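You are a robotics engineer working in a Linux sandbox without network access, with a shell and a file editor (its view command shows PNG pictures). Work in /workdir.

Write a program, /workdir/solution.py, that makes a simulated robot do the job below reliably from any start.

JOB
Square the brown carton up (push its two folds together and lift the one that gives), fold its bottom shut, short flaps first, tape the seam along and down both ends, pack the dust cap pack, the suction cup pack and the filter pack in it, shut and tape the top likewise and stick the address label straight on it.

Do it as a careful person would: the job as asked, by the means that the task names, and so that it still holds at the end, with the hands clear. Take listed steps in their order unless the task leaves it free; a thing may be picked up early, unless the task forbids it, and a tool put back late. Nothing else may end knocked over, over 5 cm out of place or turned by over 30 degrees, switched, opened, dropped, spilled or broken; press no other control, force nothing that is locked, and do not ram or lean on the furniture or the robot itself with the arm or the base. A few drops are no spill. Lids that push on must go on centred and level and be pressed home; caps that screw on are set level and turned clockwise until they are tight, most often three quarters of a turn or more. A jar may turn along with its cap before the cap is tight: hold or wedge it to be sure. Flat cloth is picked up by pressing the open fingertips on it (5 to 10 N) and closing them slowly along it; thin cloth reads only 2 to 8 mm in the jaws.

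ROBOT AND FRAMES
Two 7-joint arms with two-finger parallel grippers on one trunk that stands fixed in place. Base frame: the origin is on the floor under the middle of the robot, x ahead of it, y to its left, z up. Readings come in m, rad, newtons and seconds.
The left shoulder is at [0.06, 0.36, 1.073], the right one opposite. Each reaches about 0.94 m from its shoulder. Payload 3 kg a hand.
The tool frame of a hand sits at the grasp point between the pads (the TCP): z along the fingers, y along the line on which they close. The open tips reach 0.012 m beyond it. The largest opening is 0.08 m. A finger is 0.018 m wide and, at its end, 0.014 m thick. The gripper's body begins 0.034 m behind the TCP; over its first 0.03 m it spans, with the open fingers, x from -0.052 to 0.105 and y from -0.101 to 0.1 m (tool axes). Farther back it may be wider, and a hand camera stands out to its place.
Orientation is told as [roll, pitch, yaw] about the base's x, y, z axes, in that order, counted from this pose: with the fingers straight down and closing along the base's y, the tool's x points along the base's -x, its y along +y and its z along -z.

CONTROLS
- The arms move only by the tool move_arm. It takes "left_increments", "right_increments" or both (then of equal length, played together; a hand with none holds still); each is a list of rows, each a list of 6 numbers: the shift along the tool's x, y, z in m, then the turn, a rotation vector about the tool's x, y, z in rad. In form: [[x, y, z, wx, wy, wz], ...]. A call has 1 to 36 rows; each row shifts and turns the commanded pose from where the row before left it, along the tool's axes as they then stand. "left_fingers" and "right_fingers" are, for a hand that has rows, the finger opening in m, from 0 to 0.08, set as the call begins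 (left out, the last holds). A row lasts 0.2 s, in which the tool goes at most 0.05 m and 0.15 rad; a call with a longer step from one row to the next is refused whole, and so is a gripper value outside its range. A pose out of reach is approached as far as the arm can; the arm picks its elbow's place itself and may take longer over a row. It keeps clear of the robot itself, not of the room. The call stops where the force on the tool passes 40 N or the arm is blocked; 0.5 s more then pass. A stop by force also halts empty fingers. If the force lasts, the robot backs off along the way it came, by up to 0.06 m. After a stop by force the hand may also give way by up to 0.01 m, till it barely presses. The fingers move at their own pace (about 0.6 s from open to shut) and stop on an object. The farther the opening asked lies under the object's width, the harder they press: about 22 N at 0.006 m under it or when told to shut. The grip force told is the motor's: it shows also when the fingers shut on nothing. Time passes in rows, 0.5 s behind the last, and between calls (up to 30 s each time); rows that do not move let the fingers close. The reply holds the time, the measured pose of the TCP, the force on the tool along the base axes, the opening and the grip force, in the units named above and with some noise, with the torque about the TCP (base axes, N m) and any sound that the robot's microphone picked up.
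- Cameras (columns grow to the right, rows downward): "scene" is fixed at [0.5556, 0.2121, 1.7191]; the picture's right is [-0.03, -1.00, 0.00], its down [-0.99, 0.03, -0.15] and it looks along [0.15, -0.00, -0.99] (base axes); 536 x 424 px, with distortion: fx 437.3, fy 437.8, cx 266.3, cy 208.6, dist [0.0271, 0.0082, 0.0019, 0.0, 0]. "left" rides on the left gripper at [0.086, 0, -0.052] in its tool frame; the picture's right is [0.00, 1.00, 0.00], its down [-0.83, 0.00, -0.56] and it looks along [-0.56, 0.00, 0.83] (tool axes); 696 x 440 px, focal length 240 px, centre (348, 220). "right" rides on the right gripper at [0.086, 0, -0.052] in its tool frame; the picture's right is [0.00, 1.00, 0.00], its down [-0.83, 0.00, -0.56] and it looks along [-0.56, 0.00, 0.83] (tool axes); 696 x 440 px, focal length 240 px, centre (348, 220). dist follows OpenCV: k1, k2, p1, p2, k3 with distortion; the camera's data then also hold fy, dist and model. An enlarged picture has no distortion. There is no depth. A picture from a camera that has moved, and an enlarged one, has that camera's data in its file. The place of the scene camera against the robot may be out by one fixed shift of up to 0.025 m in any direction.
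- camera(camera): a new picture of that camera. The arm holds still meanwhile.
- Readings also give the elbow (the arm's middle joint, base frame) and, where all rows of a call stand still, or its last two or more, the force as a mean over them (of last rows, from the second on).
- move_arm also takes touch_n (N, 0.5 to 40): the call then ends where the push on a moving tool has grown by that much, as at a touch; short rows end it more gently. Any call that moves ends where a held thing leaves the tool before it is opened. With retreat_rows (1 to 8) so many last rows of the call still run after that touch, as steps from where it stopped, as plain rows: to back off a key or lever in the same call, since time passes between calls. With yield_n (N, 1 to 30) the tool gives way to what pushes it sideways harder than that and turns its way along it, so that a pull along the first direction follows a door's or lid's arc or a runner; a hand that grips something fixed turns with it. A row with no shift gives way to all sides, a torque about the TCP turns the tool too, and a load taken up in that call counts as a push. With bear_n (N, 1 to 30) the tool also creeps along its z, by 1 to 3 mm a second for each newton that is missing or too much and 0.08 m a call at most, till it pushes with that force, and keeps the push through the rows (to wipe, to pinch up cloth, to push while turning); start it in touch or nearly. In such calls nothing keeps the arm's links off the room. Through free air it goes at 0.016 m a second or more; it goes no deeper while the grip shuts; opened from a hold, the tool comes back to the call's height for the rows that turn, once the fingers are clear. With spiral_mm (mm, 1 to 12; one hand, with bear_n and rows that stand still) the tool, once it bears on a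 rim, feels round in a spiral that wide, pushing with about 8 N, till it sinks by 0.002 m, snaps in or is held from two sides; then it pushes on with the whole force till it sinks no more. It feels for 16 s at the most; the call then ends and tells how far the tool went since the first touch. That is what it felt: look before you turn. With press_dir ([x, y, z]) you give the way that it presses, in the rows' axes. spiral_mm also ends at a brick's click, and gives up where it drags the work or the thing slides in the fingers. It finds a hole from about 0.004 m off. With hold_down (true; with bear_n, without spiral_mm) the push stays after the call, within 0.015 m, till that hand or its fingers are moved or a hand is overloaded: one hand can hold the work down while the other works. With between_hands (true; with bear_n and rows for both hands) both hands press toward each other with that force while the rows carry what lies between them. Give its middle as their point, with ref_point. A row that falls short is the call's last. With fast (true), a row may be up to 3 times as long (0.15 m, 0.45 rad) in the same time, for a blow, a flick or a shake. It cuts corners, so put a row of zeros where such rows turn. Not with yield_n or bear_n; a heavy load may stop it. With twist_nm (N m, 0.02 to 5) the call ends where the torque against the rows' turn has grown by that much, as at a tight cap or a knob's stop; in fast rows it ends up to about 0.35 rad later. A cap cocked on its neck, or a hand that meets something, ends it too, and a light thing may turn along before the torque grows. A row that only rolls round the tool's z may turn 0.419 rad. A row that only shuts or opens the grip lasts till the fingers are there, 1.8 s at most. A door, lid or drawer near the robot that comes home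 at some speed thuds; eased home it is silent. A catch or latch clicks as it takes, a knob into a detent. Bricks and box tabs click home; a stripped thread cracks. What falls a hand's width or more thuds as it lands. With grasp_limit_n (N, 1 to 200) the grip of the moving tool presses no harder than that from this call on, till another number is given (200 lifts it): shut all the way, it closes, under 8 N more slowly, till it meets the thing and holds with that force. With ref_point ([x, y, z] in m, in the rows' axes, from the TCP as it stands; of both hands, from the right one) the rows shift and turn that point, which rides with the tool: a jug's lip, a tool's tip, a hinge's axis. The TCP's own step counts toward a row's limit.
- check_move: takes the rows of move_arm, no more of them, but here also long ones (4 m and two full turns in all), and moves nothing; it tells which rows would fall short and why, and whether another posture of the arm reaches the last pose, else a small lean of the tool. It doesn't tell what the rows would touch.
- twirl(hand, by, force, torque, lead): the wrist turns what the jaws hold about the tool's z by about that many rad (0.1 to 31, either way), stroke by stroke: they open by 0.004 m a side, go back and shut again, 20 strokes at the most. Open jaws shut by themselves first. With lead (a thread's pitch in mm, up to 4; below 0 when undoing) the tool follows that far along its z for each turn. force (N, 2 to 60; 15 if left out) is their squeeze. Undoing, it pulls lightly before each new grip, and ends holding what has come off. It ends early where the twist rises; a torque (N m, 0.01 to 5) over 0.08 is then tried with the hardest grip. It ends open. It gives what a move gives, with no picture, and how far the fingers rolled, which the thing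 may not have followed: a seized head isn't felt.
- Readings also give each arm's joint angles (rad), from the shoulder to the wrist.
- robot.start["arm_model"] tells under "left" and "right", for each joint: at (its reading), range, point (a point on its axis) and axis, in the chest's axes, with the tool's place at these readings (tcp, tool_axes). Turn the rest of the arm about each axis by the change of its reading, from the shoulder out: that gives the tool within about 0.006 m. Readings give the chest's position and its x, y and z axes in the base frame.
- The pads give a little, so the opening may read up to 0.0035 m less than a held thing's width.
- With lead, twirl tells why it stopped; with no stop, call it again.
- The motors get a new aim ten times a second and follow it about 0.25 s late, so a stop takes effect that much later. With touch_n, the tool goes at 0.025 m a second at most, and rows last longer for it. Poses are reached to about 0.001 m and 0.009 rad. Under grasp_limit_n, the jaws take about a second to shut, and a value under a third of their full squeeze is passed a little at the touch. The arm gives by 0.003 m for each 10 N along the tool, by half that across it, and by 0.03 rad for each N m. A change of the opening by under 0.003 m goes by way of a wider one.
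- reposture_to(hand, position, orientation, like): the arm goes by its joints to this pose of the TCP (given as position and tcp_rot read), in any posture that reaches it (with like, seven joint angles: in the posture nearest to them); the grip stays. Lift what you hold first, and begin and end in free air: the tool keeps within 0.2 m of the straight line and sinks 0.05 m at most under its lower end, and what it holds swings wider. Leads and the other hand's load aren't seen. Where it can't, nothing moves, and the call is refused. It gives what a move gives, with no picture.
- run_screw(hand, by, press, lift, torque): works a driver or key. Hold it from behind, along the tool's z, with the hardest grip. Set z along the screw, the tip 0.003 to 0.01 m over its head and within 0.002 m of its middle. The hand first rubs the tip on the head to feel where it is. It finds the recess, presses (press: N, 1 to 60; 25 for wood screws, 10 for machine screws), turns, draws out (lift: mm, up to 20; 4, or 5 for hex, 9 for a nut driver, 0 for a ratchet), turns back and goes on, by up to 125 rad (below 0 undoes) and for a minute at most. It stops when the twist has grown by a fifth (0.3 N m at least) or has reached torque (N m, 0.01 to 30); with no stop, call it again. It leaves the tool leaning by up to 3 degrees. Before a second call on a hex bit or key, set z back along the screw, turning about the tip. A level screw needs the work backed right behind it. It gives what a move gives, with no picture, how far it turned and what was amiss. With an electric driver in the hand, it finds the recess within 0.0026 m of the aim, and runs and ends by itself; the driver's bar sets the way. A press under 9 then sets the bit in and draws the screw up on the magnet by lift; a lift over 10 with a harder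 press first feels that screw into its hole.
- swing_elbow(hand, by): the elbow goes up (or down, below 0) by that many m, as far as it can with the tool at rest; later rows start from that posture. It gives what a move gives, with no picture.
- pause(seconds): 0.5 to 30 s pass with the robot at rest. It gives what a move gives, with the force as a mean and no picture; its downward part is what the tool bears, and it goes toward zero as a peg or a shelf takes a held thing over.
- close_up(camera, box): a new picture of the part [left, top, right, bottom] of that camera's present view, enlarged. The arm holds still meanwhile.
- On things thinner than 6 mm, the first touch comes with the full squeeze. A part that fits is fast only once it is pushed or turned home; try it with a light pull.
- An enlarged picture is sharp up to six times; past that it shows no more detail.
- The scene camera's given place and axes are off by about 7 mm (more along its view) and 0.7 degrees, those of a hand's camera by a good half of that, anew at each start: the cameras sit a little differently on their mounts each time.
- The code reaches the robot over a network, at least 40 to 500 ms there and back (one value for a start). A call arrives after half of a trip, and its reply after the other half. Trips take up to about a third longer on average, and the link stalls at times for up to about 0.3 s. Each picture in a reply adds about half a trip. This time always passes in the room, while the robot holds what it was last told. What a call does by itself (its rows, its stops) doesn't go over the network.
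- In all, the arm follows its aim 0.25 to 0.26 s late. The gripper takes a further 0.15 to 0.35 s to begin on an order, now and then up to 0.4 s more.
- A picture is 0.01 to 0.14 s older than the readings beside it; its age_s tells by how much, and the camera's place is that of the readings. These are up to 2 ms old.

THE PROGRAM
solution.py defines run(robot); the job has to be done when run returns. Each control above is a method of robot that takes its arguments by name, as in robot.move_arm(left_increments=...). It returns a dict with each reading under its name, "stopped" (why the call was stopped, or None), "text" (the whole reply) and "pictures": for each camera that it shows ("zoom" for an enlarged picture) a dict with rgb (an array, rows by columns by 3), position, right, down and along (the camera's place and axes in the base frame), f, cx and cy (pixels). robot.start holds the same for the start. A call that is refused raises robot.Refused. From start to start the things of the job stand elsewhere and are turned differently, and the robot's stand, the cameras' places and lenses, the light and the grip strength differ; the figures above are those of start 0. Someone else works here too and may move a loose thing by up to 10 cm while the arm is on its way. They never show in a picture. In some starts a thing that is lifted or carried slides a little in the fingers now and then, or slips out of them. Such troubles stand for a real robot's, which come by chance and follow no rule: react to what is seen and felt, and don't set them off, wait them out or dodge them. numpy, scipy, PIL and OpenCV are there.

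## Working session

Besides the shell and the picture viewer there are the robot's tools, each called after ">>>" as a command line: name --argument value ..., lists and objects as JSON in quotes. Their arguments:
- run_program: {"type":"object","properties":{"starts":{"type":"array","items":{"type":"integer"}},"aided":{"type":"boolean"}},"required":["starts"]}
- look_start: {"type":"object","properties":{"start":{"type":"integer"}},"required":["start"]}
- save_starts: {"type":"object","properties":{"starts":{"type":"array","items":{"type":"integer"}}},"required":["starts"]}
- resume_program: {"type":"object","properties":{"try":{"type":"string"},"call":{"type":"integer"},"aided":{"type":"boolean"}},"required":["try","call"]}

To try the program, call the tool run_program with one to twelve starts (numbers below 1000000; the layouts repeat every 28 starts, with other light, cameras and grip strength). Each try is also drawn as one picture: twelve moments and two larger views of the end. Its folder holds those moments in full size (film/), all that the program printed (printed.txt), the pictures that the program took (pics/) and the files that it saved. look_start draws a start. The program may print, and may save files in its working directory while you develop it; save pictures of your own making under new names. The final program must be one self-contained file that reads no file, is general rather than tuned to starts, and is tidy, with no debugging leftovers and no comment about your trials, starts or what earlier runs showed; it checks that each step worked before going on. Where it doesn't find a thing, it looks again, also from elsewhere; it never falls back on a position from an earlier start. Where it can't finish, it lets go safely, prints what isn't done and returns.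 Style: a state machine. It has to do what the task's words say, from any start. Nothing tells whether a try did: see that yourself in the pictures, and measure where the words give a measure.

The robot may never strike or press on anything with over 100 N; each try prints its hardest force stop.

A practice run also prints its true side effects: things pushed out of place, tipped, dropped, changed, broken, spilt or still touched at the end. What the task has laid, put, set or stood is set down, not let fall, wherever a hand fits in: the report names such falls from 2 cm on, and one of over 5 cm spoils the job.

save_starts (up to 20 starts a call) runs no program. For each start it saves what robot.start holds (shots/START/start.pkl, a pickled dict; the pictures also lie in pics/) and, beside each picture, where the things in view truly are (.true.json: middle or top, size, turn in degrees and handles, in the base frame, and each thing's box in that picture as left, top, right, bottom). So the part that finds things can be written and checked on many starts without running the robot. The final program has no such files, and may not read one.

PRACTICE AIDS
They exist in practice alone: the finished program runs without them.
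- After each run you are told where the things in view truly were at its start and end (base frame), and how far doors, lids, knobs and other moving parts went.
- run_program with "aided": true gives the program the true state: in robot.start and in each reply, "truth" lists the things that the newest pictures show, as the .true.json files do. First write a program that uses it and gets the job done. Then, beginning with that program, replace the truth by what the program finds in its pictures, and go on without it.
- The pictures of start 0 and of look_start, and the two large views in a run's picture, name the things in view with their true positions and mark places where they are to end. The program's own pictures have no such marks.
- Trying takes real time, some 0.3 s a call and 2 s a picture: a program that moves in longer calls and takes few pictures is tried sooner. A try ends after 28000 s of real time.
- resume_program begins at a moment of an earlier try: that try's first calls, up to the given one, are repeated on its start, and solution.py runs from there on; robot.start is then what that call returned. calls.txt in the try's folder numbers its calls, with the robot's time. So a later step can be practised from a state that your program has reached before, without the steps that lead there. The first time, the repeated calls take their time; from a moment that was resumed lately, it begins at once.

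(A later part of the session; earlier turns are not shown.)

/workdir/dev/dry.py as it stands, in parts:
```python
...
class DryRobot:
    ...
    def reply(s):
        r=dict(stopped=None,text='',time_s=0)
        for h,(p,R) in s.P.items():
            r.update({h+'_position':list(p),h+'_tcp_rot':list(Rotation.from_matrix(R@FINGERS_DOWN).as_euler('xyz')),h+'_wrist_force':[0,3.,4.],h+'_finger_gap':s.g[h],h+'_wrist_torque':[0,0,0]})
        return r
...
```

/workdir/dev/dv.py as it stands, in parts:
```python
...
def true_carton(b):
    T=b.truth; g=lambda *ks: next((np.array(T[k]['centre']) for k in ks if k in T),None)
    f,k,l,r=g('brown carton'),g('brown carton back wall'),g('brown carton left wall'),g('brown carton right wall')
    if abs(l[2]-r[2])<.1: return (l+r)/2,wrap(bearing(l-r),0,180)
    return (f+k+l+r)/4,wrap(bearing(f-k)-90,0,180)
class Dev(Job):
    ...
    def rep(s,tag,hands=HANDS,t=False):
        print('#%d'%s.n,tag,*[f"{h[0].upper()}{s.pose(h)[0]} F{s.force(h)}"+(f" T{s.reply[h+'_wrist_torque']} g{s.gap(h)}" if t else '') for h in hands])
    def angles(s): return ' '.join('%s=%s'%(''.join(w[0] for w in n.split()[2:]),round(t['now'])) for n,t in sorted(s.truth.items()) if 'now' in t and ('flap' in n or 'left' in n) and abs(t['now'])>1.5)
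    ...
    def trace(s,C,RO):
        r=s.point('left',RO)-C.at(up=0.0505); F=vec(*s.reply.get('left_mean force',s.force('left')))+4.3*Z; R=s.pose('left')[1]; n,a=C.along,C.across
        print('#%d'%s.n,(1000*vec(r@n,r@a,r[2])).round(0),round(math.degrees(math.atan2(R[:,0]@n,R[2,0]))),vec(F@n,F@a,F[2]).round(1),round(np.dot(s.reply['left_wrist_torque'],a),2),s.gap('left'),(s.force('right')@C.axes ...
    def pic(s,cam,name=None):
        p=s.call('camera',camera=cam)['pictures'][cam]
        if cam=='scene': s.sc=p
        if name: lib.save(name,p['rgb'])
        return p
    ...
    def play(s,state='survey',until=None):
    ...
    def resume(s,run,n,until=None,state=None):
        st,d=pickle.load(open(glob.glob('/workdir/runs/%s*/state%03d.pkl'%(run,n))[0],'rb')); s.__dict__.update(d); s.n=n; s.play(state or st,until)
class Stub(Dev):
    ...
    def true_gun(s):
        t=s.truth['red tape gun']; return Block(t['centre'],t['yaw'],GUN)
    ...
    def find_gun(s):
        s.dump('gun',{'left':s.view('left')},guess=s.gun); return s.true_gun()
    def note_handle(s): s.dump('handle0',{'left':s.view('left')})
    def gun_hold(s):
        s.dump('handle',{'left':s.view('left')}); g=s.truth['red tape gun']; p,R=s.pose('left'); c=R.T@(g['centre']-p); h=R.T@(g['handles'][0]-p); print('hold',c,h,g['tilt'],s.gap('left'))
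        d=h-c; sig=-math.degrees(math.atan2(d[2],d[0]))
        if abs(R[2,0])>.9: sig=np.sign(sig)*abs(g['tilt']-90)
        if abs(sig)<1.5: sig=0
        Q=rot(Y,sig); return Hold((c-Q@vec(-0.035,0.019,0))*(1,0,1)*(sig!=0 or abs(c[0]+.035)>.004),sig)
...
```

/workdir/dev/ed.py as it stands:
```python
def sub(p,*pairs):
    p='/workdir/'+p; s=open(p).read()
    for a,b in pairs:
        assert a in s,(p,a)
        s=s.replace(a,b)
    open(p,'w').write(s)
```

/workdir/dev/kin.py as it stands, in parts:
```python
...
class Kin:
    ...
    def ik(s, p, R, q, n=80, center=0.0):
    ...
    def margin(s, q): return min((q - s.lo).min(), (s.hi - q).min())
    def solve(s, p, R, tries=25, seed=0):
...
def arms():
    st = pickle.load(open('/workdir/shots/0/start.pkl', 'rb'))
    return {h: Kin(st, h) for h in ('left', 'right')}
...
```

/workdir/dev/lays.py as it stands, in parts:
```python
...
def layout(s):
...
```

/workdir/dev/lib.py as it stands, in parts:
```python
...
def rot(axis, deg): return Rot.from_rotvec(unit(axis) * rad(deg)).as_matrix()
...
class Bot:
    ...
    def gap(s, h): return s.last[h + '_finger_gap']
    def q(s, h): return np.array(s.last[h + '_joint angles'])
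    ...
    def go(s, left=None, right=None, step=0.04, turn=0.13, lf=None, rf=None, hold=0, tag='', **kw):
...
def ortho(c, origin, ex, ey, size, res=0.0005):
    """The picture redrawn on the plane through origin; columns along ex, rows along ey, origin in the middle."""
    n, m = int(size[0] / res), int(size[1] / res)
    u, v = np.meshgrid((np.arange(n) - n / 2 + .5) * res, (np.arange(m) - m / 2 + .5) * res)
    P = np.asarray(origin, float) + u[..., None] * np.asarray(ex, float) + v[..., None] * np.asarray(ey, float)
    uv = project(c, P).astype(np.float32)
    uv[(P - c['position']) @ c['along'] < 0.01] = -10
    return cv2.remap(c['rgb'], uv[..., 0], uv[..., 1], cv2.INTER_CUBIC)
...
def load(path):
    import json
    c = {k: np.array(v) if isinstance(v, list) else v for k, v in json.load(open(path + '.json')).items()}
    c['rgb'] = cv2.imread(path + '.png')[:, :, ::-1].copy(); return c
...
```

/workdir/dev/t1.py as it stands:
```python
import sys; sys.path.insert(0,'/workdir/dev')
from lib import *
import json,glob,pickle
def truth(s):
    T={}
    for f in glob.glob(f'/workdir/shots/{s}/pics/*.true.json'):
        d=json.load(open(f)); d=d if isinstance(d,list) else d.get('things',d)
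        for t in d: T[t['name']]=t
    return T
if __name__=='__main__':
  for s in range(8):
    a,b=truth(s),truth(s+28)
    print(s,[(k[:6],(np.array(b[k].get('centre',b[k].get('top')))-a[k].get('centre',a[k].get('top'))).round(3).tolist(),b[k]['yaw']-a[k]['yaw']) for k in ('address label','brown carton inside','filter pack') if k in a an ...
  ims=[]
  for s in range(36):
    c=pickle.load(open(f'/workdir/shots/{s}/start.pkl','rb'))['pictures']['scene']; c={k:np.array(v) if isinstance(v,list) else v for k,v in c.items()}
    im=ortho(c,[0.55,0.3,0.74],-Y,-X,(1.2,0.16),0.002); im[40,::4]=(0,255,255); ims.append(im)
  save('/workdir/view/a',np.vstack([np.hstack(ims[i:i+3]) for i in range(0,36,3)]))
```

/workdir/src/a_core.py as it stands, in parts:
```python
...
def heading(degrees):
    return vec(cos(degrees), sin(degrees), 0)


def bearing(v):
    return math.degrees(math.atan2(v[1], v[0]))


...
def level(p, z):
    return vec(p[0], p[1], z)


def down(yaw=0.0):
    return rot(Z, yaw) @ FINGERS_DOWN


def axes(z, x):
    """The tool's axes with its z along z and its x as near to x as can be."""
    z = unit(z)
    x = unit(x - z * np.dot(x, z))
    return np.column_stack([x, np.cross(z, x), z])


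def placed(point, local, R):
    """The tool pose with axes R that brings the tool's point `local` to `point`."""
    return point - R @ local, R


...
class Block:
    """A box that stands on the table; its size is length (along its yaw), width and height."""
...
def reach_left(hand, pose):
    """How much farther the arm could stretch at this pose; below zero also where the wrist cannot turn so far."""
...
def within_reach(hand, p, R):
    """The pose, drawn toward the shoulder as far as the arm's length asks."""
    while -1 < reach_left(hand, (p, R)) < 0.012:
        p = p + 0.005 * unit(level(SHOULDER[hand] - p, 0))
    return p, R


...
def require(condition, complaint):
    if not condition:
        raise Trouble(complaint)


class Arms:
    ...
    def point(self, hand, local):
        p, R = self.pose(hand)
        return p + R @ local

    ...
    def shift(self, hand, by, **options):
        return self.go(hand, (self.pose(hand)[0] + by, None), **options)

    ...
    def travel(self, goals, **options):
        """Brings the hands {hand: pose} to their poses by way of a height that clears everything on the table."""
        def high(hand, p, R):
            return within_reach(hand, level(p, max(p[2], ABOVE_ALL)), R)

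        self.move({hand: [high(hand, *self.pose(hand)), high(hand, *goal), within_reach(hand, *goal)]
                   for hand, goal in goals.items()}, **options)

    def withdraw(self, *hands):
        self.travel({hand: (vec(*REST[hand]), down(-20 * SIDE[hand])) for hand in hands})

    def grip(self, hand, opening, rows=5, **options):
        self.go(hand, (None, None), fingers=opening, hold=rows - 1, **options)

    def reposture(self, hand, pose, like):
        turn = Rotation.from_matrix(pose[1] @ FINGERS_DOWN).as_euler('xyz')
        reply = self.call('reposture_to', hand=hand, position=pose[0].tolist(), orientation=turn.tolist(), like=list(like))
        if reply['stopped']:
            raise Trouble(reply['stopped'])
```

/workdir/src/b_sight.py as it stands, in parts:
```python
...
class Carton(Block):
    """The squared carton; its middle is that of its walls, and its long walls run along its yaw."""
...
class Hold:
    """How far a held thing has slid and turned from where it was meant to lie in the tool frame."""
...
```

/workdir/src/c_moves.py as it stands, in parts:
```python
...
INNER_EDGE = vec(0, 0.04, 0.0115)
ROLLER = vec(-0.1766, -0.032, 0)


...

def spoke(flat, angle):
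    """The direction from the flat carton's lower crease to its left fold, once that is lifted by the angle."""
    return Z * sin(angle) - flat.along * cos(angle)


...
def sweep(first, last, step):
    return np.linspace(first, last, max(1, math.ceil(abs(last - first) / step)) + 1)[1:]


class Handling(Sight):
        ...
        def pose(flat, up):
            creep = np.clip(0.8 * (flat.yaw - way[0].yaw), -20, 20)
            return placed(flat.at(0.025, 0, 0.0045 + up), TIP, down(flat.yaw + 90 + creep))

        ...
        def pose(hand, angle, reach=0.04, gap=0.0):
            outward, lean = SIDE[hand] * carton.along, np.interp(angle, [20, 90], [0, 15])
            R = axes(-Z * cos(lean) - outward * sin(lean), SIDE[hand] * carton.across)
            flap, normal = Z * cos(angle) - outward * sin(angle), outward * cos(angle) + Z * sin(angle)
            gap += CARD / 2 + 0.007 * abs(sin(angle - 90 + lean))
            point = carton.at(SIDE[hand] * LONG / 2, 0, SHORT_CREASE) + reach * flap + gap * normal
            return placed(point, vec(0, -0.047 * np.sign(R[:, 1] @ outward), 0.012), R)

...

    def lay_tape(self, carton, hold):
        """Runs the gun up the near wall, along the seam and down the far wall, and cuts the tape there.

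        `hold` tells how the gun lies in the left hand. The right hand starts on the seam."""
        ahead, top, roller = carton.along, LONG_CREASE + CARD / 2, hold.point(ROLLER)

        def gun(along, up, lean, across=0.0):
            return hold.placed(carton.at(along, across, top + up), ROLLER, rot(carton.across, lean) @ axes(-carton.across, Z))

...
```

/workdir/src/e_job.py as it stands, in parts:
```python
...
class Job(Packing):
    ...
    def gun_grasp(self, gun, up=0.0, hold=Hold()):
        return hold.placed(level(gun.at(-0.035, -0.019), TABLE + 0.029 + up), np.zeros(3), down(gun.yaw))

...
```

```bash
cd /workdir; cat dev/kin.py; grep -h -o "left_grip_force[^,]*" runs/077*/log.txt | head -1; cat > solution.py <<'E'
import sys; sys.path.insert(0,'/workdir/dev')
from dv import *
class T(Stub):
    loud=True
    def tape_bottom(s):
        s.pic('scene'); m,y=true_carton(s); C=s.carton=Carton(m,y,s.carton.stance); print(s.angles(),m,y)
        s.travel({'left':s.gun_grasp(s.gun,0.2)},fingers=0.08); s.gun=s.find_gun()
        s.go('left',s.gun_grasp(s.gun,0.05),fingers=0.042); s.go('left',s.gun_grasp(s.gun),step=0.015)
        s.grip('left',0.0,8); print('grip',s.reply['left_grip_force'])
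        s.shift('left',0.08*Z,step=0.015); s.go('left',(level(s.pose('left')[0],1.0),None))
        up=rot(C.across,-10)@axes(-C.across,Z)
        s.go('left',placed(level(C.at(0,0.25),C.middle[2]+0.11),ROLLER,up),turn=0.1); J=lambda t: print(t,s.reply['left_joint angles'],s.reply['left_elbow']); J('side')
        s.grip('left',0.0,8,grasp_limit_n=21); print('grip',s.reply['left_grip_force']); hold=s.gun_hold(); ro=hold.point(ROLLER)
        gun=lambda al,u,lean,ac=0: hold.placed(C.at(al,ac,0.0505+u),ROLLER,rot(C.across,lean)@axes(-C.across,Z))
        s.go('left',gun(0,0.05,-10,0.18),gun(-0.15,0.04,-25),gun(-0.135,-0.06,-40),turn=0.1); J('near')
        s.go('left',gun(-0.129,-0.06,-40),step=0.003,hold=8); s.trace(C,ro)
        for k in range(9):
            s.shift('left',0.001*C.along+0.004*Z,step=0.002,hold=6); s.trace(C,ro)
        s.shift('left',0.03*Z-0.002*C.along,step=0.003); 
        s.go('left',gun(-0.115,0.013,-25),gun(-0.09,0.015,-5),step=0.004); s.shift('left',0*Z,hold=8,bear_n=6,press=-Z,hold_down=True); s.trace(C,ro)
        s.shift('right',0.025*Z,step=0.005); s.shift('right',-0.065*C.across,step=0.02); s.shift('right',-0.021*Z,step=0.004); s.shift('right',0*Z,hold=8,bear_n=14,press=-Z,hold_down=True)
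        for k in range(7):
            s.shift('left',0.025*C.along+0.0005*Z,step=0.005,hold=6); s.trace(C,ro)
        s.go('left',gun(0.105,0.013,30),gun(0.127,0.005,50),gun(0.13,-0.012,65),step=0.004,turn=0.05,hold=6); J('far'); s.trace(C,ro)
        for k in range(10):
            s.shift('left',-0.0012*C.along-0.004*Z,step=0.002,hold=6); s.trace(C,ro)
        J('far'); s.pic('scene','a'); s.gun_hold()
def run(robot): T(robot).resume('077_start10',113)
E
```

```text
import numpy as np, pickle
from lib import *
def rodr(a, t):
    c, s = math.cos(t), math.sin(t); x, y, z = a; C = 1 - c
    return np.array([[c+x*x*C, x*y*C-z*s, x*z*C+y*s],[y*x*C+z*s, c+y*y*C, y*z*C-x*s],[z*x*C-y*s, z*y*C+x*s, c+z*z*C]])
class Kin:
    def __init__(s, start, h):
        m = start['arm_model'][h]; s.at = np.array(m['at']); s.lo, s.hi = np.array(m['range']).T
        o = np.array(start['chest position']); s.pts = np.array(m['point']) + o
        s.ax = np.array([unit(a) for a in m['axis']]); s.tcp = np.array(m['tcp']) + o
        U, _, V = np.linalg.svd(np.array(m['tool_axes']).T); s.R = U @ V
    def fk(s, q):
        R = np.eye(3); t = np.zeros(3); P = []; Ax = []
        for i in range(7):
            p = R @ s.pts[i] + t; a = R @ s.ax[i]; P.append(p); Ax.append(a)
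            Q = rodr(a, q[i] - s.at[i]); R = Q @ R; t = Q @ (t - p) + p
        return R @ s.tcp + t, R @ s.R, np.array(P), np.array(Ax)
    def ik(s, p, R, q, n=80, center=0.0):
        q = np.array(q, float)
        for it in range(n):
            p0, R1, P, Ax = s.fk(q)
            e = np.r_[p - p0, 0.3 * cv2.Rodrigues(R @ R1.T)[0].ravel()]
            if np.linalg.norm(e) < 3e-4 and (not center or it > n // 2): break
            J = np.vstack([np.cross(Ax, p0 - P).T, 0.3 * Ax.T])
            free = np.ones(7)
            for _ in range(2):
                Jf = J * free; Ji = Jf.T @ np.linalg.inv(Jf @ Jf.T + 1e-4 * np.eye(6)); dq = Ji @ e
                if center and it < n // 2:
                    g = -center * ((2 * q - s.lo - s.hi) / (s.hi - s.lo)) ** 5; dq += (np.eye(7) - Ji @ Jf) @ (g * free)
                hit = ((q + dq < s.lo) & (q <= s.lo + 1e-6)) | ((q + dq > s.hi) & (q >= s.hi - 1e-6))
                if not hit.any(): break
                free[hit] = 0
            dq *= min(1, 0.3 / max(1e-9, abs(dq).max()))
            q = np.clip(q + dq, s.lo, s.hi)
        return q, np.linalg.norm(e)
    def margin(s, q): return min((q - s.lo).min(), (s.hi - q).min())
    def solve(s, p, R, tries=25, seed=0):
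        rng = np.random.default_rng(seed); out = []
        for k in range(tries):
            q0 = s.at.copy() if k == 0 else np.clip(s.at + rng.normal(size=7) * [.6, .5, .7, .5, 1.2, .7, 1.5], s.lo, s.hi)
            q, e = s.ik(np.array(p, float), R, q0, center=0.5)
            if e < 1e-3:
                P = s.fk(q)[2]
                if P[3, 2] > 0.9: out.append((s.margin(q), q, P[3], P[4]))
        return sorted(out, key=lambda o: -o[0])
def arms():
    st = pickle.load(open('/workdir/shots/0/start.pkl', 'rb'))
    return {h: Kin(st, h) for h in ('left', 'right')}
if __name__ == '__main__':
    K = arms()
    for h in K: print(K[h].fk(K[h].at)[:2])
    st = pickle.load(open('/workdir/shots/2/start.pkl', 'rb'))
    for h in K: print(K[h].fk(np.array(st[h + '_joint angles']))[:2], st[h + '_position'])
    for p, R in [([0.65,0.33,1.05],frame([1,0,-0.1],x=[0,0,1])), ([0.72,0.33,1.05],rot(Y,-35)@R0), ([0.72,0.66,0.88],down(0)), ([0.75,0.55,0.87],down(60))]:
        print(K['left'].solve(p, R)[:1])
```

>>> resume_program --try "077_start10" --call 113 --aided true

```text
start 10: the program ran to its end; ended at 425 s after 52 calls; force stops 1, the hardest at 42 N; side effects: spares carton back is still touched; tape gun is still touched; picture: runs/078_start10/film.png
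truly, at the start (base frame, m): dust cap pack middle [0.645, 0.002, 0.76], turned -34.0 degrees; brown carton inside top [0.602, 0.356, 0.818], turned -89.0 degrees; suction cup pack middle [0.82, -0.082, 0.758], turned 80.0 degrees; filter pack middle [0.662, -0.128, 0.756], turned 153.0 degrees; address label middle [0.866, 0.04, 0.815], turned -85.0 degrees; brown carton left bottom flap middle [0.561, 0.391, 0.748], turned to 0.0 degrees (shut 90.0, open 0.0); brown carton left wall middle [0.644, 0.392, 0.748], turned to 2.0 degrees (shut 90.0, open 0.0); brown carton front bottom flap middle [0.558, 0.356, 0.742], turned to 0.0 degrees (shut 90.0, open 0.0); brown carton left top flap middle [0.726, 0.393, 0.748], turned to 0.0 degrees (shut 90.0, open 0.0); brown carton front top flap middle [0.73, 0.358, 0.742], turned to 0.0 degrees (shut 90.0, open 0.0); brown carton back bottom flap middle [0.56, 0.206, 0.751], turned to 0.0 degrees (shut 90.0, open 0.0); brown carton back wall middle [0.646, 0.207, 0.751], turned to 178.0 degrees (shut 90.0, open 0.0); brown carton right bottom flap middle [0.564, 0.171, 0.744], turned to -0.0 degrees (shut 90.0, open 0.0); brown carton right wall middle [0.647, 0.172, 0.744], turned to 2.0 degrees (shut 90.0, open 0.0); brown carton back top flap middle [0.732, 0.208, 0.751], turned to 0.0 degrees (shut 90.0, open 0.0); brown carton right top flap middle [0.729, 0.173, 0.744], turned to -0.0 degrees (shut 90.0, open 0.0)
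truly, at the end (base frame, m): brown carton middle [0.663, 0.193, 0.751], turned -164.0 degrees; dust cap pack middle [0.58, 0.81, 0.76], turned 0.0 degrees; brown carton inside top [0.654, 0.223, 0.833], turned -164.0 degrees; suction cup pack middle [0.82, -0.082, 0.758], turned 80.0 degrees; filter pack middle [0.662, -0.128, 0.756], turned 153.0 degrees; address label middle [0.866, 0.04, 0.815], turned -85.0 degrees; brown carton back wall middle [0.668, 0.173, 0.903], turned to 90.7 degrees (shut 90.0, open 0.0); brown carton back top flap middle [0.692, 0.091, 0.891], turned to 1.5 degrees (shut 90.0, open 0.0); red tape gun middle [0.843, 0.228, 1.002], turned -159.0 degrees; brown carton back bottom flap middle [0.644, 0.255, 0.916], turned to -1.0 degrees (shut 90.0, open 0.0); brown carton left wall middle [0.773, 0.215, 0.827], turned to 89.3 degrees (shut 90.0, open 0.0); brown carton left top flap middle [0.795, 0.136, 0.816], turned to 0.7 degrees (shut 90.0, open 0.0); brown carton left bottom flap middle [0.722, 0.261, 0.835], turned to 67.2 degrees (shut 90.0, open 0.0); brown carton right bottom flap middle [0.579, 0.213, 0.835], turned to 76.2 degrees (shut 90.0, open 0.0); brown carton right wall middle [0.558, 0.152, 0.827], turned to 89.3 degrees (shut 90.0, open 0.0); brown carton right top flap middle [0.581, 0.073, 0.816], turned to 0.2 degrees (shut 90.0, open 0.0)
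truly, parts that move: brown carton left bottom flap turns from 90 (shut) to 0 (open) degrees: 0 at the start, 0 to 115.5 on the way, 67.2 at the end; brown carton left wall turns from 90 (shut) to 0 (open) degrees: 2 at the start, 2 to 135 on the way, 89.3 at the end; brown carton front bottom flap turns from 90 (shut) to 0 (open) degrees: 0 at the start, -23.8 to 0.1 on the way, -10.4 at the end; brown carton left top flap turns from 90 (shut) to 0 (open) degrees: 0 at the start, -0.4 to 1.5 on the way, 0.7 at the end; brown carton front top flap turns from 90 (shut) to 0 (open) degrees: 0 at the start, -170 to 1.2 on the way, -170 at the end; brown carton back bottom flap turns from 90 (shut) to 0 (open) degrees: 0 at the start, -3.7 to 33 on the way, -1 at the end; brown carton back wall turns from 90 (shut) to 0 (open) degrees: 178 at the start, 45 to 178 on the way, 90.7 at the end; brown carton right bottom flap turns from 90 (shut) to 0 (open) degrees: -0 at the start, -0 to 130.3 on the way, 76.2 at the end
None 165
```

```bash
cd /workdir; cut -c1-200 runs/078*/log.txt
```

```text
== #113 tape_bottom t=289 real=0
btf=2 fbf=-10 ftf=-164 lbf=67 lw=89 rbf=76 [0.667 0.179 0.834] 16.33181160846827
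grip 34.1
side [-1.995, -0.171, 1.391, 2.313, 1.471, 1.925, 0.628] [0.1517, 0.3539, 1.3875]
grip 20.7
hold [-0.033  0.017 -0.   ] [ 0.06 -0.    0.  ] 90 0.022
near [-1.189, -0.604, 1.553, 2.913, 2.379, 1.871, -0.113] [0.0709, 0.1636, 1.335]
#126 [-129.   -0.  -60.] -40 [-0.1 -0.   0.3] 0.12 0.022 [-1.  5. 13.]
#127 [-128.   -2.  -56.] -40 [-0.1 -0.1  0.4] 0.07 0.022 [-1.  3. 13.]
#128 [-127.   -2.  -52.] -40 [0.1 0.  0.2] 0.09 0.022 [-0.  2. 12.]
#129 [-126.   -1.  -48.] -40 [-0.1  0.1  0. ] 0.12 0.022 [-1.  4. 12.]
#130 [-126.   -2.  -43.] -40 [ 0.3  0.2 -0. ] 0.11 0.022 [ 0.  3. 12.]
#131 [-125.   -1.  -41.] -40 [-2.5  0.2  0.1] 0.39 0.022 [ 2.  4. 13.]
#132 [-125.   -2.  -37.] -40 [-2.8 -0.1 -0. ] 0.45 0.022 [ 2.  4. 12.]
#133 [-125.   -2.  -35.] -39 [-3.5 -0.1 -0.1] 0.55 0.022 [ 3.  4. 13.]
#134 [-124.   -2.  -30.] -39 [-4.1  0.1  0.1] 0.6 0.022 [ 4.  5. 12.]
#135 [-123.   -3.  -27.] -39 [-4.3  0.2 -0.4] 0.66 0.022 [ 4.  3. 13.]
#139 [-90.   0.   9.] -5 [-2.4  1.5  2.2] -0.01 0.0217 [ 2.  4. 12.]
#144 [-64.  -1.   5.] -5 [-0.7 -1.1  6.7] -0.28 0.0217 [ 0.  1. 13.]
#145 [-39.  -0.   5.] -5 [-0.6 -1.2  6.9] -0.23 0.0217 [ 1.  1. 14.]
#146 [-18.  -0.   5.] -4 [-6.7  0.4 12.4] 0.53 0.0217 [ 6.  3. 14.]
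#147 [ 5. -2.  8.] -4 [-6.8 -1.  17.1] 0.75 0.0243 [ 8.  2. 13.]
#148 [26.  5.  9.] -3 [-9.5  2.8 17.4] 1.56 0.0267 [ 9.  2. 13.]
#149 [61.  3.  9.] -5 [0.1 0.  0.1] -0.06 0.022 [ 1.  0. 13.]
#150 [86.  3.  9.] -5 [0.2 0.  0. ] -0.07 0.022 [ 0. -0. 14.]
#152 left hand  (row 18: joint 1, 7 at its end (1 is at the shoulder); short by 0.004 m and 0.017 rad)
far [-2.854, -1.138, 2.367, 1.005, 2.281, 1.662, 2.072] [0.3784, 0.3261, 1.1547]
#153 [124.  -1.   2.] 48 [ 0.2 -0.3  0.3] -0.24 0.022 [ 0. -1. 14.]
#154 [124.  -3.  -1.] 48 [0.4 0.  0.6] -0.22 0.022 [-1. -0. 14.]
#155 [125.  -3.  -7.] 47 [ 3.5 -0.   1.5] -0.6 0.022 [-3. -1. 14.]
#156 [124.  -3. -11.] 47 [2.7 0.1 0.6] -0.65 0.0222 [-3. -1. 15.]
#157 [123.  -2. -15.] 47 [3.  0.  0.5] -0.64 0.0224 [-3. -1. 15.]
#158 [121.  -2. -20.] 47 [ 3.  -0.1 -0.1] -0.71 0.0226 [-1. -1. 15.]
#159 [120.  -3. -23.] 47 [3.4 0.  0.7] -0.7 0.0226 [-2. -0. 15.]
#160 [119.  -3. -27.] 47 [ 3.2 -0.3  0.5] -0.69 0.0229 [-4. -1. 15.]
#161 [117.  -4. -30.] 47 [3.3 0.1 0.4] -0.68 0.0233 [-3. -2. 14.]
#162 [115.  -3. -34.] 47 [3.8 0.1 0.6] -0.76 0.0236 [-3. -1. 15.]
#163 [114.  -4. -39.] 47 [4.8 0.1 1.2] -0.76 0.0234 [-4. -0. 15.]
far [-2.822, -1.147, 2.379, 1.094, 2.286, 1.686, 1.983] [0.3732, 0.3126, 1.1475]
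hold [-0.039  0.014  0.001] [ 0.055  0.005 -0.004] 93 0.0234
calls 165 real 248
```

```bash
cd /workdir; cat > /tmp/k.py <<'E'
import sys; sys.path.insert(0,'/workdir/dev')
import kin
from dv import *
K=kin.arms()['left']; print(K.lo,K.hi)
def gun(C,al,u,lean,droop): return Hold(turn=droop).placed(C.at(al,0,0.0505+u),ROLLER,rot(C.across,lean)@axes(-C.across,Z))
print(Hold(turn=17).point(ROLLER))
for yaw,spot in ((32,(.625,.19)),(45,(.625,.19)),(32,(.675,.15))):
  for st in (UPRIGHT_SHUT,):
    C=Carton(spot,yaw,st)
    for droop in (0,22):
        for al,u,lean in ((-.124,-.055,-45),(.124,-.055,60),(.124,-.055,78)):
            p,R=gun(C,al,u,lean,droop); S=K.solve(p,R,tries=14)
            print(yaw,spot,droop,lean,round(reach_left('left',(p,R)),3),*[f'{m:.2f}{q.round(1)}' for m,q,e,w in S[:1]+[s for s in S[1:] if abs(s[1]-S[0][1]).max()>1.5][:1]])
E
python3 /tmp/k.py
```

```text
[-2.862 -1.728 -2.862  0.105 -2.862 -0.576 -3.648] [2.862 1.728 2.862 3.037 2.862 3.124 2.077]
[-0.169 -0.032  0.052]
32 (0.625, 0.19) 0 -45 -1.0 0.34[ 2.1 -1.2 -2.   2.7  2.3  0.8 -1.6] 0.31[-0.9  1.   1.1  2.7  2.3  0.9 -1.4]
32 (0.625, 0.19) 0 60 -1.0 0.31[-0.5  1.   0.4  1.4  1.6  1.1  1.8]
32 (0.625, 0.19) 0 78 0.047
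32 (0.625, 0.19) 22 -45 -1.0
32 (0.625, 0.19) 22 60 -1.0 0.01[-0.2  1.1 -0.1  1.   1.5  1.5  2.1]
32 (0.625, 0.19) 22 78 -1.0
45 (0.625, 0.19) 0 -45 -1.0 0.24[-0.8  1.2  1.1  2.6  2.6  1.1 -1.8] 0.23[-0.8 -1.3  2.   2.6 -2.6  1.1  0.2]
45 (0.625, 0.19) 0 60 0.145 0.56[-0.8  1.   0.8  1.7  1.6  0.8  1.5]
45 (0.625, 0.19) 0 78 0.108 0.21[-0.7  1.1  0.6  1.5  1.6  0.9  1.9]
45 (0.625, 0.19) 22 -45 -1.0 0.16[-1.  -0.7  2.   2.5 -2.7  0.7 -0.4]
45 (0.625, 0.19) 22 60 -1.0 0.18[-0.3  0.9  0.   1.5  1.5  1.3  1.9] 0.00[-1.1  1.7  1.4  1.5 -0.3  0.7 -3.6]
45 (0.625, 0.19) 22 78 0.051 0.00[-1.   1.7  1.3  1.3  0.1  0.9 -3.6] 0.00[ 2.1 -1.7 -1.8  1.3  0.   0.9 -3.6]
32 (0.675, 0.15) 0 -45 -1.0 0.45[-0.8  1.   1.1  2.5  2.4  0.9 -1.4] 0.15[-0.9 -1.4  2.1  2.6 -2.7  1.4  0.4]
32 (0.675, 0.15) 0 60 0.043 0.20[-0.3  1.2  0.4  1.1  1.6  1.1  1.9]
32 (0.675, 0.15) 0 78 0.006
32 (0.675, 0.15) 22 -45 -1.0
32 (0.675, 0.15) 22 60 -1.0
32 (0.675, 0.15) 22 78 -1.0
```

```bash
cd /tmp; cat > /tmp/k.py <<'E'
import sys; sys.path.insert(0,'/workdir/dev')
import kin, dry, dv
from dv import *
K=kin.arms()['left']
def gun(C,al,u,lean,droop): return Hold(turn=droop).placed(C.at(al,0,0.0505+u),ROLLER,rot(C.across,lean)@axes(-C.across,Z))
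import io,contextlib
for yaw in (32,36,40):
  dv.WORK_YAW=yaw
  for k,spot in ((10,(.625,.19)),(5,(.675,.15))):
    with contextlib.redirect_stdout(io.StringIO()): r,j=dry.dry(k,False)
    o={}
    for tag,h,p,R,g in r.log:
        if tag[:4] in('shut','tape','make','stic','pack'):
            x=reach_left(h,(p,R))
            if x>-1: o[tag[:6]+h[0]]=min(o.get(tag[:6]+h[0],9),round(1000*x))
    print(yaw,k,o)
    for st in (UPRIGHT_SHUT,UPENDED_SHUT):
        C=Carton(spot,yaw,st); out=[]
        for al,u,lean in ((-.124,-.055,-42),(.124,-.055,70)):
            p,R=gun(C,al,u,lean,0); S=[s for s in K.solve(p,R,tries=10) if s[1][1]>0]
            out.append(f'{S[0][0]:.2f}{S[0][1].round(1)}' if S else None)
        print('   ',*out)
E
python3 /tmp/k.py
```

```text
32 10 {'shut_bl': 9, 'shut_br': 9, 'tape_bl': 9, 'tape_br': 9, 'make_rl': 9, 'make_rr': 9, 'packr': 7, 'packl': 9, 'shut_tl': 9, 'shut_tr': 9, 'tape_tl': 9, 'tape_tr': 9, 'stick_l': 9, 'stick_r': 9}
    0.31[-1.   1.   1.2  2.7  2.3  0.9 -1.4] 0.11[-0.4  1.1  0.4  1.2  1.6  1.1  2. ]
    None 0.05[-0.4  1.   0.4  1.3  1.6  1.1  2. ]
32 5 {'shut_bl': -2, 'shut_br': 6, 'tape_bl': 9, 'tape_br': 9, 'make_rl': 9, 'make_rr': 9, 'packr': 9, 'packl': 9, 'shut_tl': 9, 'shut_tr': 9, 'tape_tl': 9, 'tape_tr': 9, 'stick_l': 9, 'stick_r': 9}
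    0.45[-0.8  1.   1.1  2.5  2.4  0.9 -1.3] None
    0.31[-0.9  0.8  1.4  2.6  2.5  0.8 -1.2] None
36 10 {'shut_bl': 9, 'shut_br': 9, 'tape_bl': 9, 'tape_br': 9, 'make_rl': 9, 'make_rr': 9, 'packr': 7, 'packl': 9, 'shut_tl': 9, 'shut_tr': 9, 'tape_tl': 9, 'tape_tr': 9, 'stick_l': 9, 'stick_r': 9}
    0.34[-0.9  1.   1.1  2.7  2.5  1.  -1.5] 0.18[-0.5  1.1  0.4  1.4  1.6  1.1  1.9]
    None 0.11[-0.6  0.9  0.5  1.4  1.6  1.   2. ]
36 5 {'shut_bl': 6, 'shut_br': -10, 'tape_bl': 9, 'tape_br': 7, 'make_rl': 9, 'make_rr': 9, 'packr': 9, 'packl': 9, 'shut_tl': 9, 'shut_tr': -6, 'tape_tl': 9, 'tape_tr': 3, 'stick_l': 9, 'stick_r': 9}
    0.34[-0.7  1.   1.1  2.5  2.5  0.9 -1.4] 0.07[-0.4  1.2  0.4  1.1  1.6  1.   2. ]
    0.20[-0.9  0.8  1.4  2.6  2.7  0.9 -1.3] 0.01[-0.4  1.1  0.5  1.2  1.6  1.   2.1]
40 10 {'shut_bl': 9, 'shut_br': 2, 'tape_bl': 9, 'tape_br': 9, 'make_rl': 9, 'make_rr': 9, 'packr': 7, 'packl': 9, 'shut_tl': 9, 'shut_tr': 6, 'tape_tl': 9, 'tape_tr': 9, 'stick_l': 9, 'stick_r': 9}
    0.32[-0.9  1.1  1.1  2.7  2.5  1.  -1.6] 0.26[-0.6  1.1  0.6  1.5  1.6  1.   1.8]
    0.13[-1.   0.9  1.4  2.7  2.7  0.9 -1.5] 0.18[-0.7  0.9  0.6  1.5  1.6  0.9  1.9]
40 5 {'shut_bl': 9, 'shut_br': -27, 'tape_bl': 9, 'tape_br': -7, 'make_rl': 9, 'make_rr': -1, 'packr': 9, 'packl': 9, 'shut_tl': 9, 'shut_tr': -22, 'tape_tl': 9, 'tape_tr': -11, 'stick_l': 9, 'stick_r': 9}
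    0.25[-0.7  1.1  1.1  2.5  2.6  1.  -1.5] 0.16[-0.5  1.2  0.5  1.2  1.6  0.9  1.9]
    0.10[-0.8  0.9  1.3  2.5  2.8  0.9 -1.5] 0.10[-0.5  1.   0.6  1.3  1.6  0.9  2. ]
```

```bash
cd /tmp; cat > /tmp/k.py <<'E'
import sys; sys.path.insert(0,'/workdir/dev')
import kin
from dv import *
K=kin.arms()['left']
def gun(C,al,u,lean,droop): return Hold(turn=droop).placed(C.at(al,0,0.0505+u),ROLLER,rot(C.across,lean)@axes(-C.across,Z))
def best(p,R,q0):
    out=[]
    for d in (0,-.4,.4):
        q,e=K.ik(p,R,vec(*q0)+d*vec(-1,0,1,0,.3,0,0),center=0.5)
        if e<1e-3: out.append((K.margin(q),q))
    return max(out,key=lambda o:o[0]) if out else None
for yaw in (32,):
 for droop in (0,-7,-12):
  for k,spot in ((10,(.625,.19)),(5,(.675,.15))):
    for st in (UPRIGHT_SHUT,UPENDED_SHUT):
        C=Carton(spot,yaw,st); out=[]
        for al,u,lean,q0 in ((-.124,-.055,-42,(-.9,.9,1.2,2.6,2.4,.9,-1.4)),(-.124,-.005,-42,(-.9,.9,1.2,2.6,2.4,.9,-1.4)),(.124,-.01,70,(-.4,1.1,.4,1.3,1.6,1,1.9)),(.124,-.055,70,(-.4,1.1,.4,1.3,1.6,1,1.9))):
            b=best(*gun(C,al,u,lean,droop),q0)
            out.append(f'{b[0]:.2f}{b[1].round(1) if u<-.05 else ""}' if b else None)
        print(yaw,droop,k,*out)
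E
python3 /tmp/k.py
```

```text
32 0 10 0.32[-1.   1.   1.2  2.7  2.3  0.9 -1.4] 0.27 0.07 0.11[-0.4  1.1  0.4  1.2  1.5  1.1  2. ]
32 0 10 0.25[-1.2  0.9  1.5  2.8  2.5  0.8 -1.3] 0.23 0.00 0.05[-0.5  1.   0.4  1.3  1.5  1.1  2. ]
32 0 5 0.45[-0.8  1.   1.1  2.5  2.4  0.9 -1.3] 0.36 None None
32 0 5 0.32[-0.9  0.8  1.4  2.6  2.5  0.8 -1.2] 0.24 None None
32 -7 10 0.34[-1.   1.   1.1  2.7  2.1  0.9 -1.3] 0.29 0.19 0.23[-0.5  1.1  0.6  1.3  1.6  1.   1.8]
32 -7 10 0.27[-1.2  1.   1.4  2.8  2.3  0.8 -1.2] 0.25 0.12 0.17[-0.6  1.   0.6  1.4  1.6  0.9  1.9]
32 -7 5 0.52[-0.8  1.   1.1  2.5  2.2  0.9 -1.2] 0.47 0.08 0.11[-0.4  1.3  0.5  1.   1.6  1.   2. ]
32 -7 5 0.46[-0.9  0.9  1.3  2.6  2.3  0.8 -1.2] 0.43 0.02 0.06[-0.4  1.1  0.6  1.1  1.6  0.9  2. ]
32 -12 10 0.36[-0.9  1.   1.1  2.7  2.   1.  -1.2] 0.31 0.30 0.33[-0.6  1.2  0.7  1.4  1.6  0.9  1.7]
32 -12 10 0.29[-1.1  1.   1.4  2.7  2.1  0.8 -1.2] 0.26 0.22 0.27[-0.7  1.1  0.8  1.5  1.6  0.8  1.8]
32 -12 5 0.54[-0.8  1.   1.1  2.5  2.1  1.  -1.1] 0.49 0.19 0.21[-0.4  1.3  0.6  1.1  1.6  0.9  1.9]
32 -12 5 0.47[-0.9  1.   1.3  2.6  2.2  0.9 -1.1] 0.45 0.13 0.17[-0.5  1.2  0.7  1.2  1.6  0.8  1.9]
```

```bash
cd /tmp; cat /workdir/dev/lays.py; cat > /tmp/k.py <<'E'
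import sys; sys.path.insert(0,'/workdir/dev')
from dv import *
from lays import layout
for k in range(28):
    g=layout(k)['gun']
    if g is None: print(k,None); continue
    print(k,g.middle[:2],g.yaw,[round(1000*min(reach_left('left',Hold(turn=t).placed(level(g.at(-0.035,-0.019),TABLE+0.033+u),np.zeros(3),down(g.yaw))) for u in (0,0.05))) for t in (0,-7,-12)])
E
python3 /tmp/k.py
```

```text
from dv import *
from t1 import truth
def layout(s):
    T=truth(s); L=dict(edge=0.58 if s%28 in(5,8) else 0.53, right=-0.15 if s%28 in(5,8) else -0.20)
    t=T['brown carton inside']; e=heading(t['yaw']); n=np.cross(Z,e); c=level(vec(*t['top'])+0.042*n,0.74)
    L['flat']=Block(c+0.075*e,t['yaw'],(0.37,0.246,0.011))
    L['packs']={k:Block(T[k]['centre'],T[k]['yaw'],PACKS[k]) for k in PACKS}
    t=T['address label']; v=heading(t['yaw']+90); L['label']=vec(*t['centre']),t['yaw']+90
    L['feeder']=Block(vec(*t['centre'])+0.026*v,t['yaw']+90,(0.118,0.12,0.075))
    t=T.get('red tape gun'); L['gun']=Block(t['centre'],t['yaw'],(0.307,0.125,0.058)) if t else None
    L['T']=T
    return L
if __name__=='__main__':
  for s in range(28):
    L=layout(s); f=L['flat']; p,y=L['label']; v=heading(y)
    R=axes(v*cos(30)-Z*sin(30),-np.cross(Z,v)); P=placed(p-0.015*v+0.002*Z,vec(0,0,.031),R)
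    C=Block((L['edge']+.095,.19 if L['edge']<.55 else .15,0),32,(.2275,.157,.101))
    d=min(C.distance(hand_points((P[0]-k*v,R),.056)) for k in (0,.03))
    lf=L['T'].get('carton leaflet',{})
    print(s,'flat',f.middle[:2].round(2),f.yaw,'label',p[:2],y,'clear %.3f reach %.3f'%(d,reach_left('right',P)),'gun',L['gun'] and (L['gun'].middle[:2],L['gun'].yaw),'leaf',lf.get('centre'),lf.get('yaw'))
  print(lf, L['T'].keys())
0 None
1 None
2 [0.767 0.662] -19.0 [67, 48, 34]
3 None
4 None
5 None
6 None
7 None
8 None
9 None
10 None
11 None
12 None
13 [0.728 0.599] 0.0 [126, 103, 85]
14 None
15 None
16 None
17 None
18 None
19 None
20 [0.723 0.615] -2.0 [125, 103, 85]
21 None
22 None
23 None
24 None
25 None
26 None
27 None
```

```bash
cd /tmp; cat > /tmp/k.py <<'E'
import sys; sys.path.insert(0,'/workdir/dev')
from dv import *
for k in range(28):
    c=pickle.load(open(f'/workdir/shots/{k}/start.pkl','rb'))['pictures']['scene']; c={a:np.array(b) if isinstance(b,(list,tuple)) else b for a,b in c.items()}
    im=lib.ortho(c,vec(.75,.66,.785),X,Y,(.5,.36),.002).astype(float); m=((im[...,0]>1.9*im[...,1])&(im[...,0]>40)).astype(np.uint8)
    n,L,S,C=cv2.connectedComponentsWithStats(m)
    o=[(round(.5+C[i][0]*.002,3),round(.48+C[i][1]*.002,3),S[i][4]) for i in range(1,n) if S[i][4]>200]
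    if len(o)==2:
        h,b=sorted(o); d=vec(b[0]-h[0],b[1]-h[1],0); yaw=bearing(d)-14; g=Block(vec(b[0],b[1],0)-rot(Z,yaw)@vec(.0355,.011,0),yaw,GUN)
        print(k,g.middle[:2],round(yaw),[round(1000*min(reach_left('left',Hold(turn=t).placed(level(g.at(-0.035,-0.019),TABLE+0.033+u),np.zeros(3),down(g.yaw))) for u in (0,0.05))) for t in (0,-12)],end=' | ')
    else: print(k,[tuple(map(float,x[:2])) for x in o],end=' | ')
E
python3 /tmp/k.py
```

```text
0 [0.756 0.617] 0 [94, 53] | 1 [0.806 0.634] 5 [41, -1] | 2 [0.783 0.663] -10 [52, 16] | 3 [] | 4 [0.728 0.638] -3 [113, 73] | 5 [0.794 0.722] -5 [19, -19] | 6 [0.777 0.607] -11 [78, 40] | 7 [0.707 0.599] -5 [146, 107] | 8 [0.804 0.669] -1 [31, -10] | 9 [0.774 0.689] -4 [51, 12] | 10 [(0.753, 0.645)] | 11 [0.731 0.636] -6 [111, 73] | 12 [0.742 0.644] -4 [97, 58] | 13 [(0.639, 0.603)] | 14 [0.723 0.629] -23 [119, 88] | 15 [0.723 0.619] -6 [125, 86] | 16 [0.754 0.641] -16 [87, 53] | 17 [0.732 0.645] -1 [106, 66] | 18 [0.743 0.653] -8 [93, 56] | 19 [] | 20 [(0.75, 0.61)] | 21 [0.849 0.656] 2 [-6, -48] | 22 [0.787 0.616] 2 [65, 23] | 23 [(0.768, 0.642)] | 24 [(0.763, 0.633)] | 25 [0.723 0.605] 1 [129, 87] | 26 [(0.756, 0.66)] | 27 [] | 
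```

```bash
cd /workdir; cat > /tmp/e.py <<'E'
import sys; sys.path.insert(0,'/workdir/dev')
from ed import sub
sub('src/c_moves.py',("ROLLER = vec(-0.1766, -0.032, 0)\n","""ROLLER = vec(-0.1786, -0.032, 0.004)
GUN_HOLD = Hold(turn=-12)
TAPING_POSTURE = (-0.2, 0.8, 0.7, 1.4, -0.5, 0.9, -0.4)
"""),
("""def spoke(flat, angle):""","""def gun_grasp(gun, up=0.0, hold=GUN_HOLD):
    return hold.placed(level(gun.at(-0.037, -0.019), TABLE + 0.033 + up), np.zeros(3), down(gun.yaw))


def spoke(flat, angle):"""),
("""    def lay_tape(self, carton, hold):""","""    def grip_gun(self, gun, hold=GUN_HOLD):
        self.go('left', within_reach('left', *gun_grasp(gun, 0.035, hold)), fingers=0.042)
        self.go('left', gun_grasp(gun, 0, hold), step=0.012)
        self.grip('left', 0.0, 8)
        require(abs(self.gap('left') - 0.022) < 0.005, 'the tape gun is not in the hand')

    def raise_gun(self, gun, carton):
        \"\"\"Brings the gun upright beside the carton. It is never lifted level: so its weight would twist it in the fingers.\"\"\"
        p, R = gun_grasp(gun)
        edge = level(gun.at(0, -0.062), TABLE)
        rolled = [(edge + turn @ (p - edge), turn @ R) for turn in (rot(gun.along, angle) for angle in sweep(0, 35, 5))]
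        self.go('left', *rolled, (rolled[-1][0] + 0.03 * Z, None), step=0.01)
        beside = GUN_HOLD.placed(level(carton.at(0, 0.25), carton.middle[2] + 0.11), ROLLER,
                                 rot(carton.across, -10) @ axes(-carton.across, Z))
        way = [(level(p + share * (beside[0] - p), height), rot(heading(gun.yaw + axis), 38) @ R)
               for share, height, axis in ((0.1, 0.9, 0), (0.3, 0.98, -50), (0.5, 1.04, -100), (0.7, 1.08, -140))]
        self.go('left', *way, beside, turn=0.1)

    def lay_tape(self, carton, hold):"""))
E
python3 /tmp/e.py; cat > solution.py <<'E'
import sys; sys.path.insert(0,'/workdir/dev')
from dv import *
class T(Stub):
    def test(s):
        k=int(os.getcwd().split('start')[-1]); J=lambda t: print(t,vec(*s.reply['left_joint angles']).round(2),s.reply['left_elbow'])
        s.withdraw('right'); s.travel({'left':(vec(.66,.63,.97),down())},fingers=.08); s.pic('left'); g=s.true_gun(); print(g.middle,g.yaw)
        for st in (UPENDED_SHUT,UPRIGHT_SHUT):
            C=Carton((.675,.15) if k==5 else (.625,.19),32,st)
            s.reposture('left',within_reach('left',*gun_grasp(g,0.15)),TAPING_POSTURE); J('hover')
            s.grip('left',0.08,1,grasp_limit_n=19 if k==5 else 200); g=s.find_gun()
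            p,R=gun_grasp(g); d=within_reach('left',p,R)[0]-p
            if d.any():
                print('nearer',d); s.grip_gun(g,Hold()); s.shift('left',d,step=0.01); s.grip('left',0.042,3); g=Block(g.middle+d,g.yaw,GUN)
            s.grip_gun(g); s.rep('grip',['left'],True); print(s.reply['left_grip_force']); J('grip'); s.note_handle(); s.gun_hold()
            s.raise_gun(g,C); J('side'); s.gun_hold()
            gun=lambda al,u,lean,ac=0: GUN_HOLD.placed(C.at(al,ac,0.0505+u),ROLLER,rot(C.across,lean)@axes(-C.across,Z))
            try:
              for t,w in (('near',[gun(0,0.05,-10,0.18),gun(-0.15,0.04,-25),gun(-0.145,-0.04,-42),gun(-.124,-.04,-42)]),('edge',[gun(-.124,0,-42),gun(-.1,.01,-15)]),('top',[gun(-.03,.01,8),gun(.04,.01,18),gun(.11,.01,40)]),('far',[gun(.124,-.01,70),gun(.124,-.04,70)]),('cut',[gun(.124,-.04,35),gun(.15,-.04,35)])):
                s.go('left',*w,turn=0.08,step=0.02); J(t)
            except Trouble as e: print(e); J('fail')
            s.go('left',gun(0.15,0.06,30),gun(0.05,0.08,0,0.22),step=0.025)
            s.go('left',within_reach('left',*gun_grasp(g,0.22)),turn=0.1); J('back'); s.gun_hold()
            s.go('left',gun_grasp(g,0.025)); s.go('left',gun_grasp(g,-0.01),step=0.002,touch_n=6); s.rep('down',['left'],True); s.grip('left',0.042,4); s.go('left',within_reach('left',*gun_grasp(g,0.15)),step=0.02)
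def run(robot): T(robot).play('test')
E
```

```text
(no output)
```

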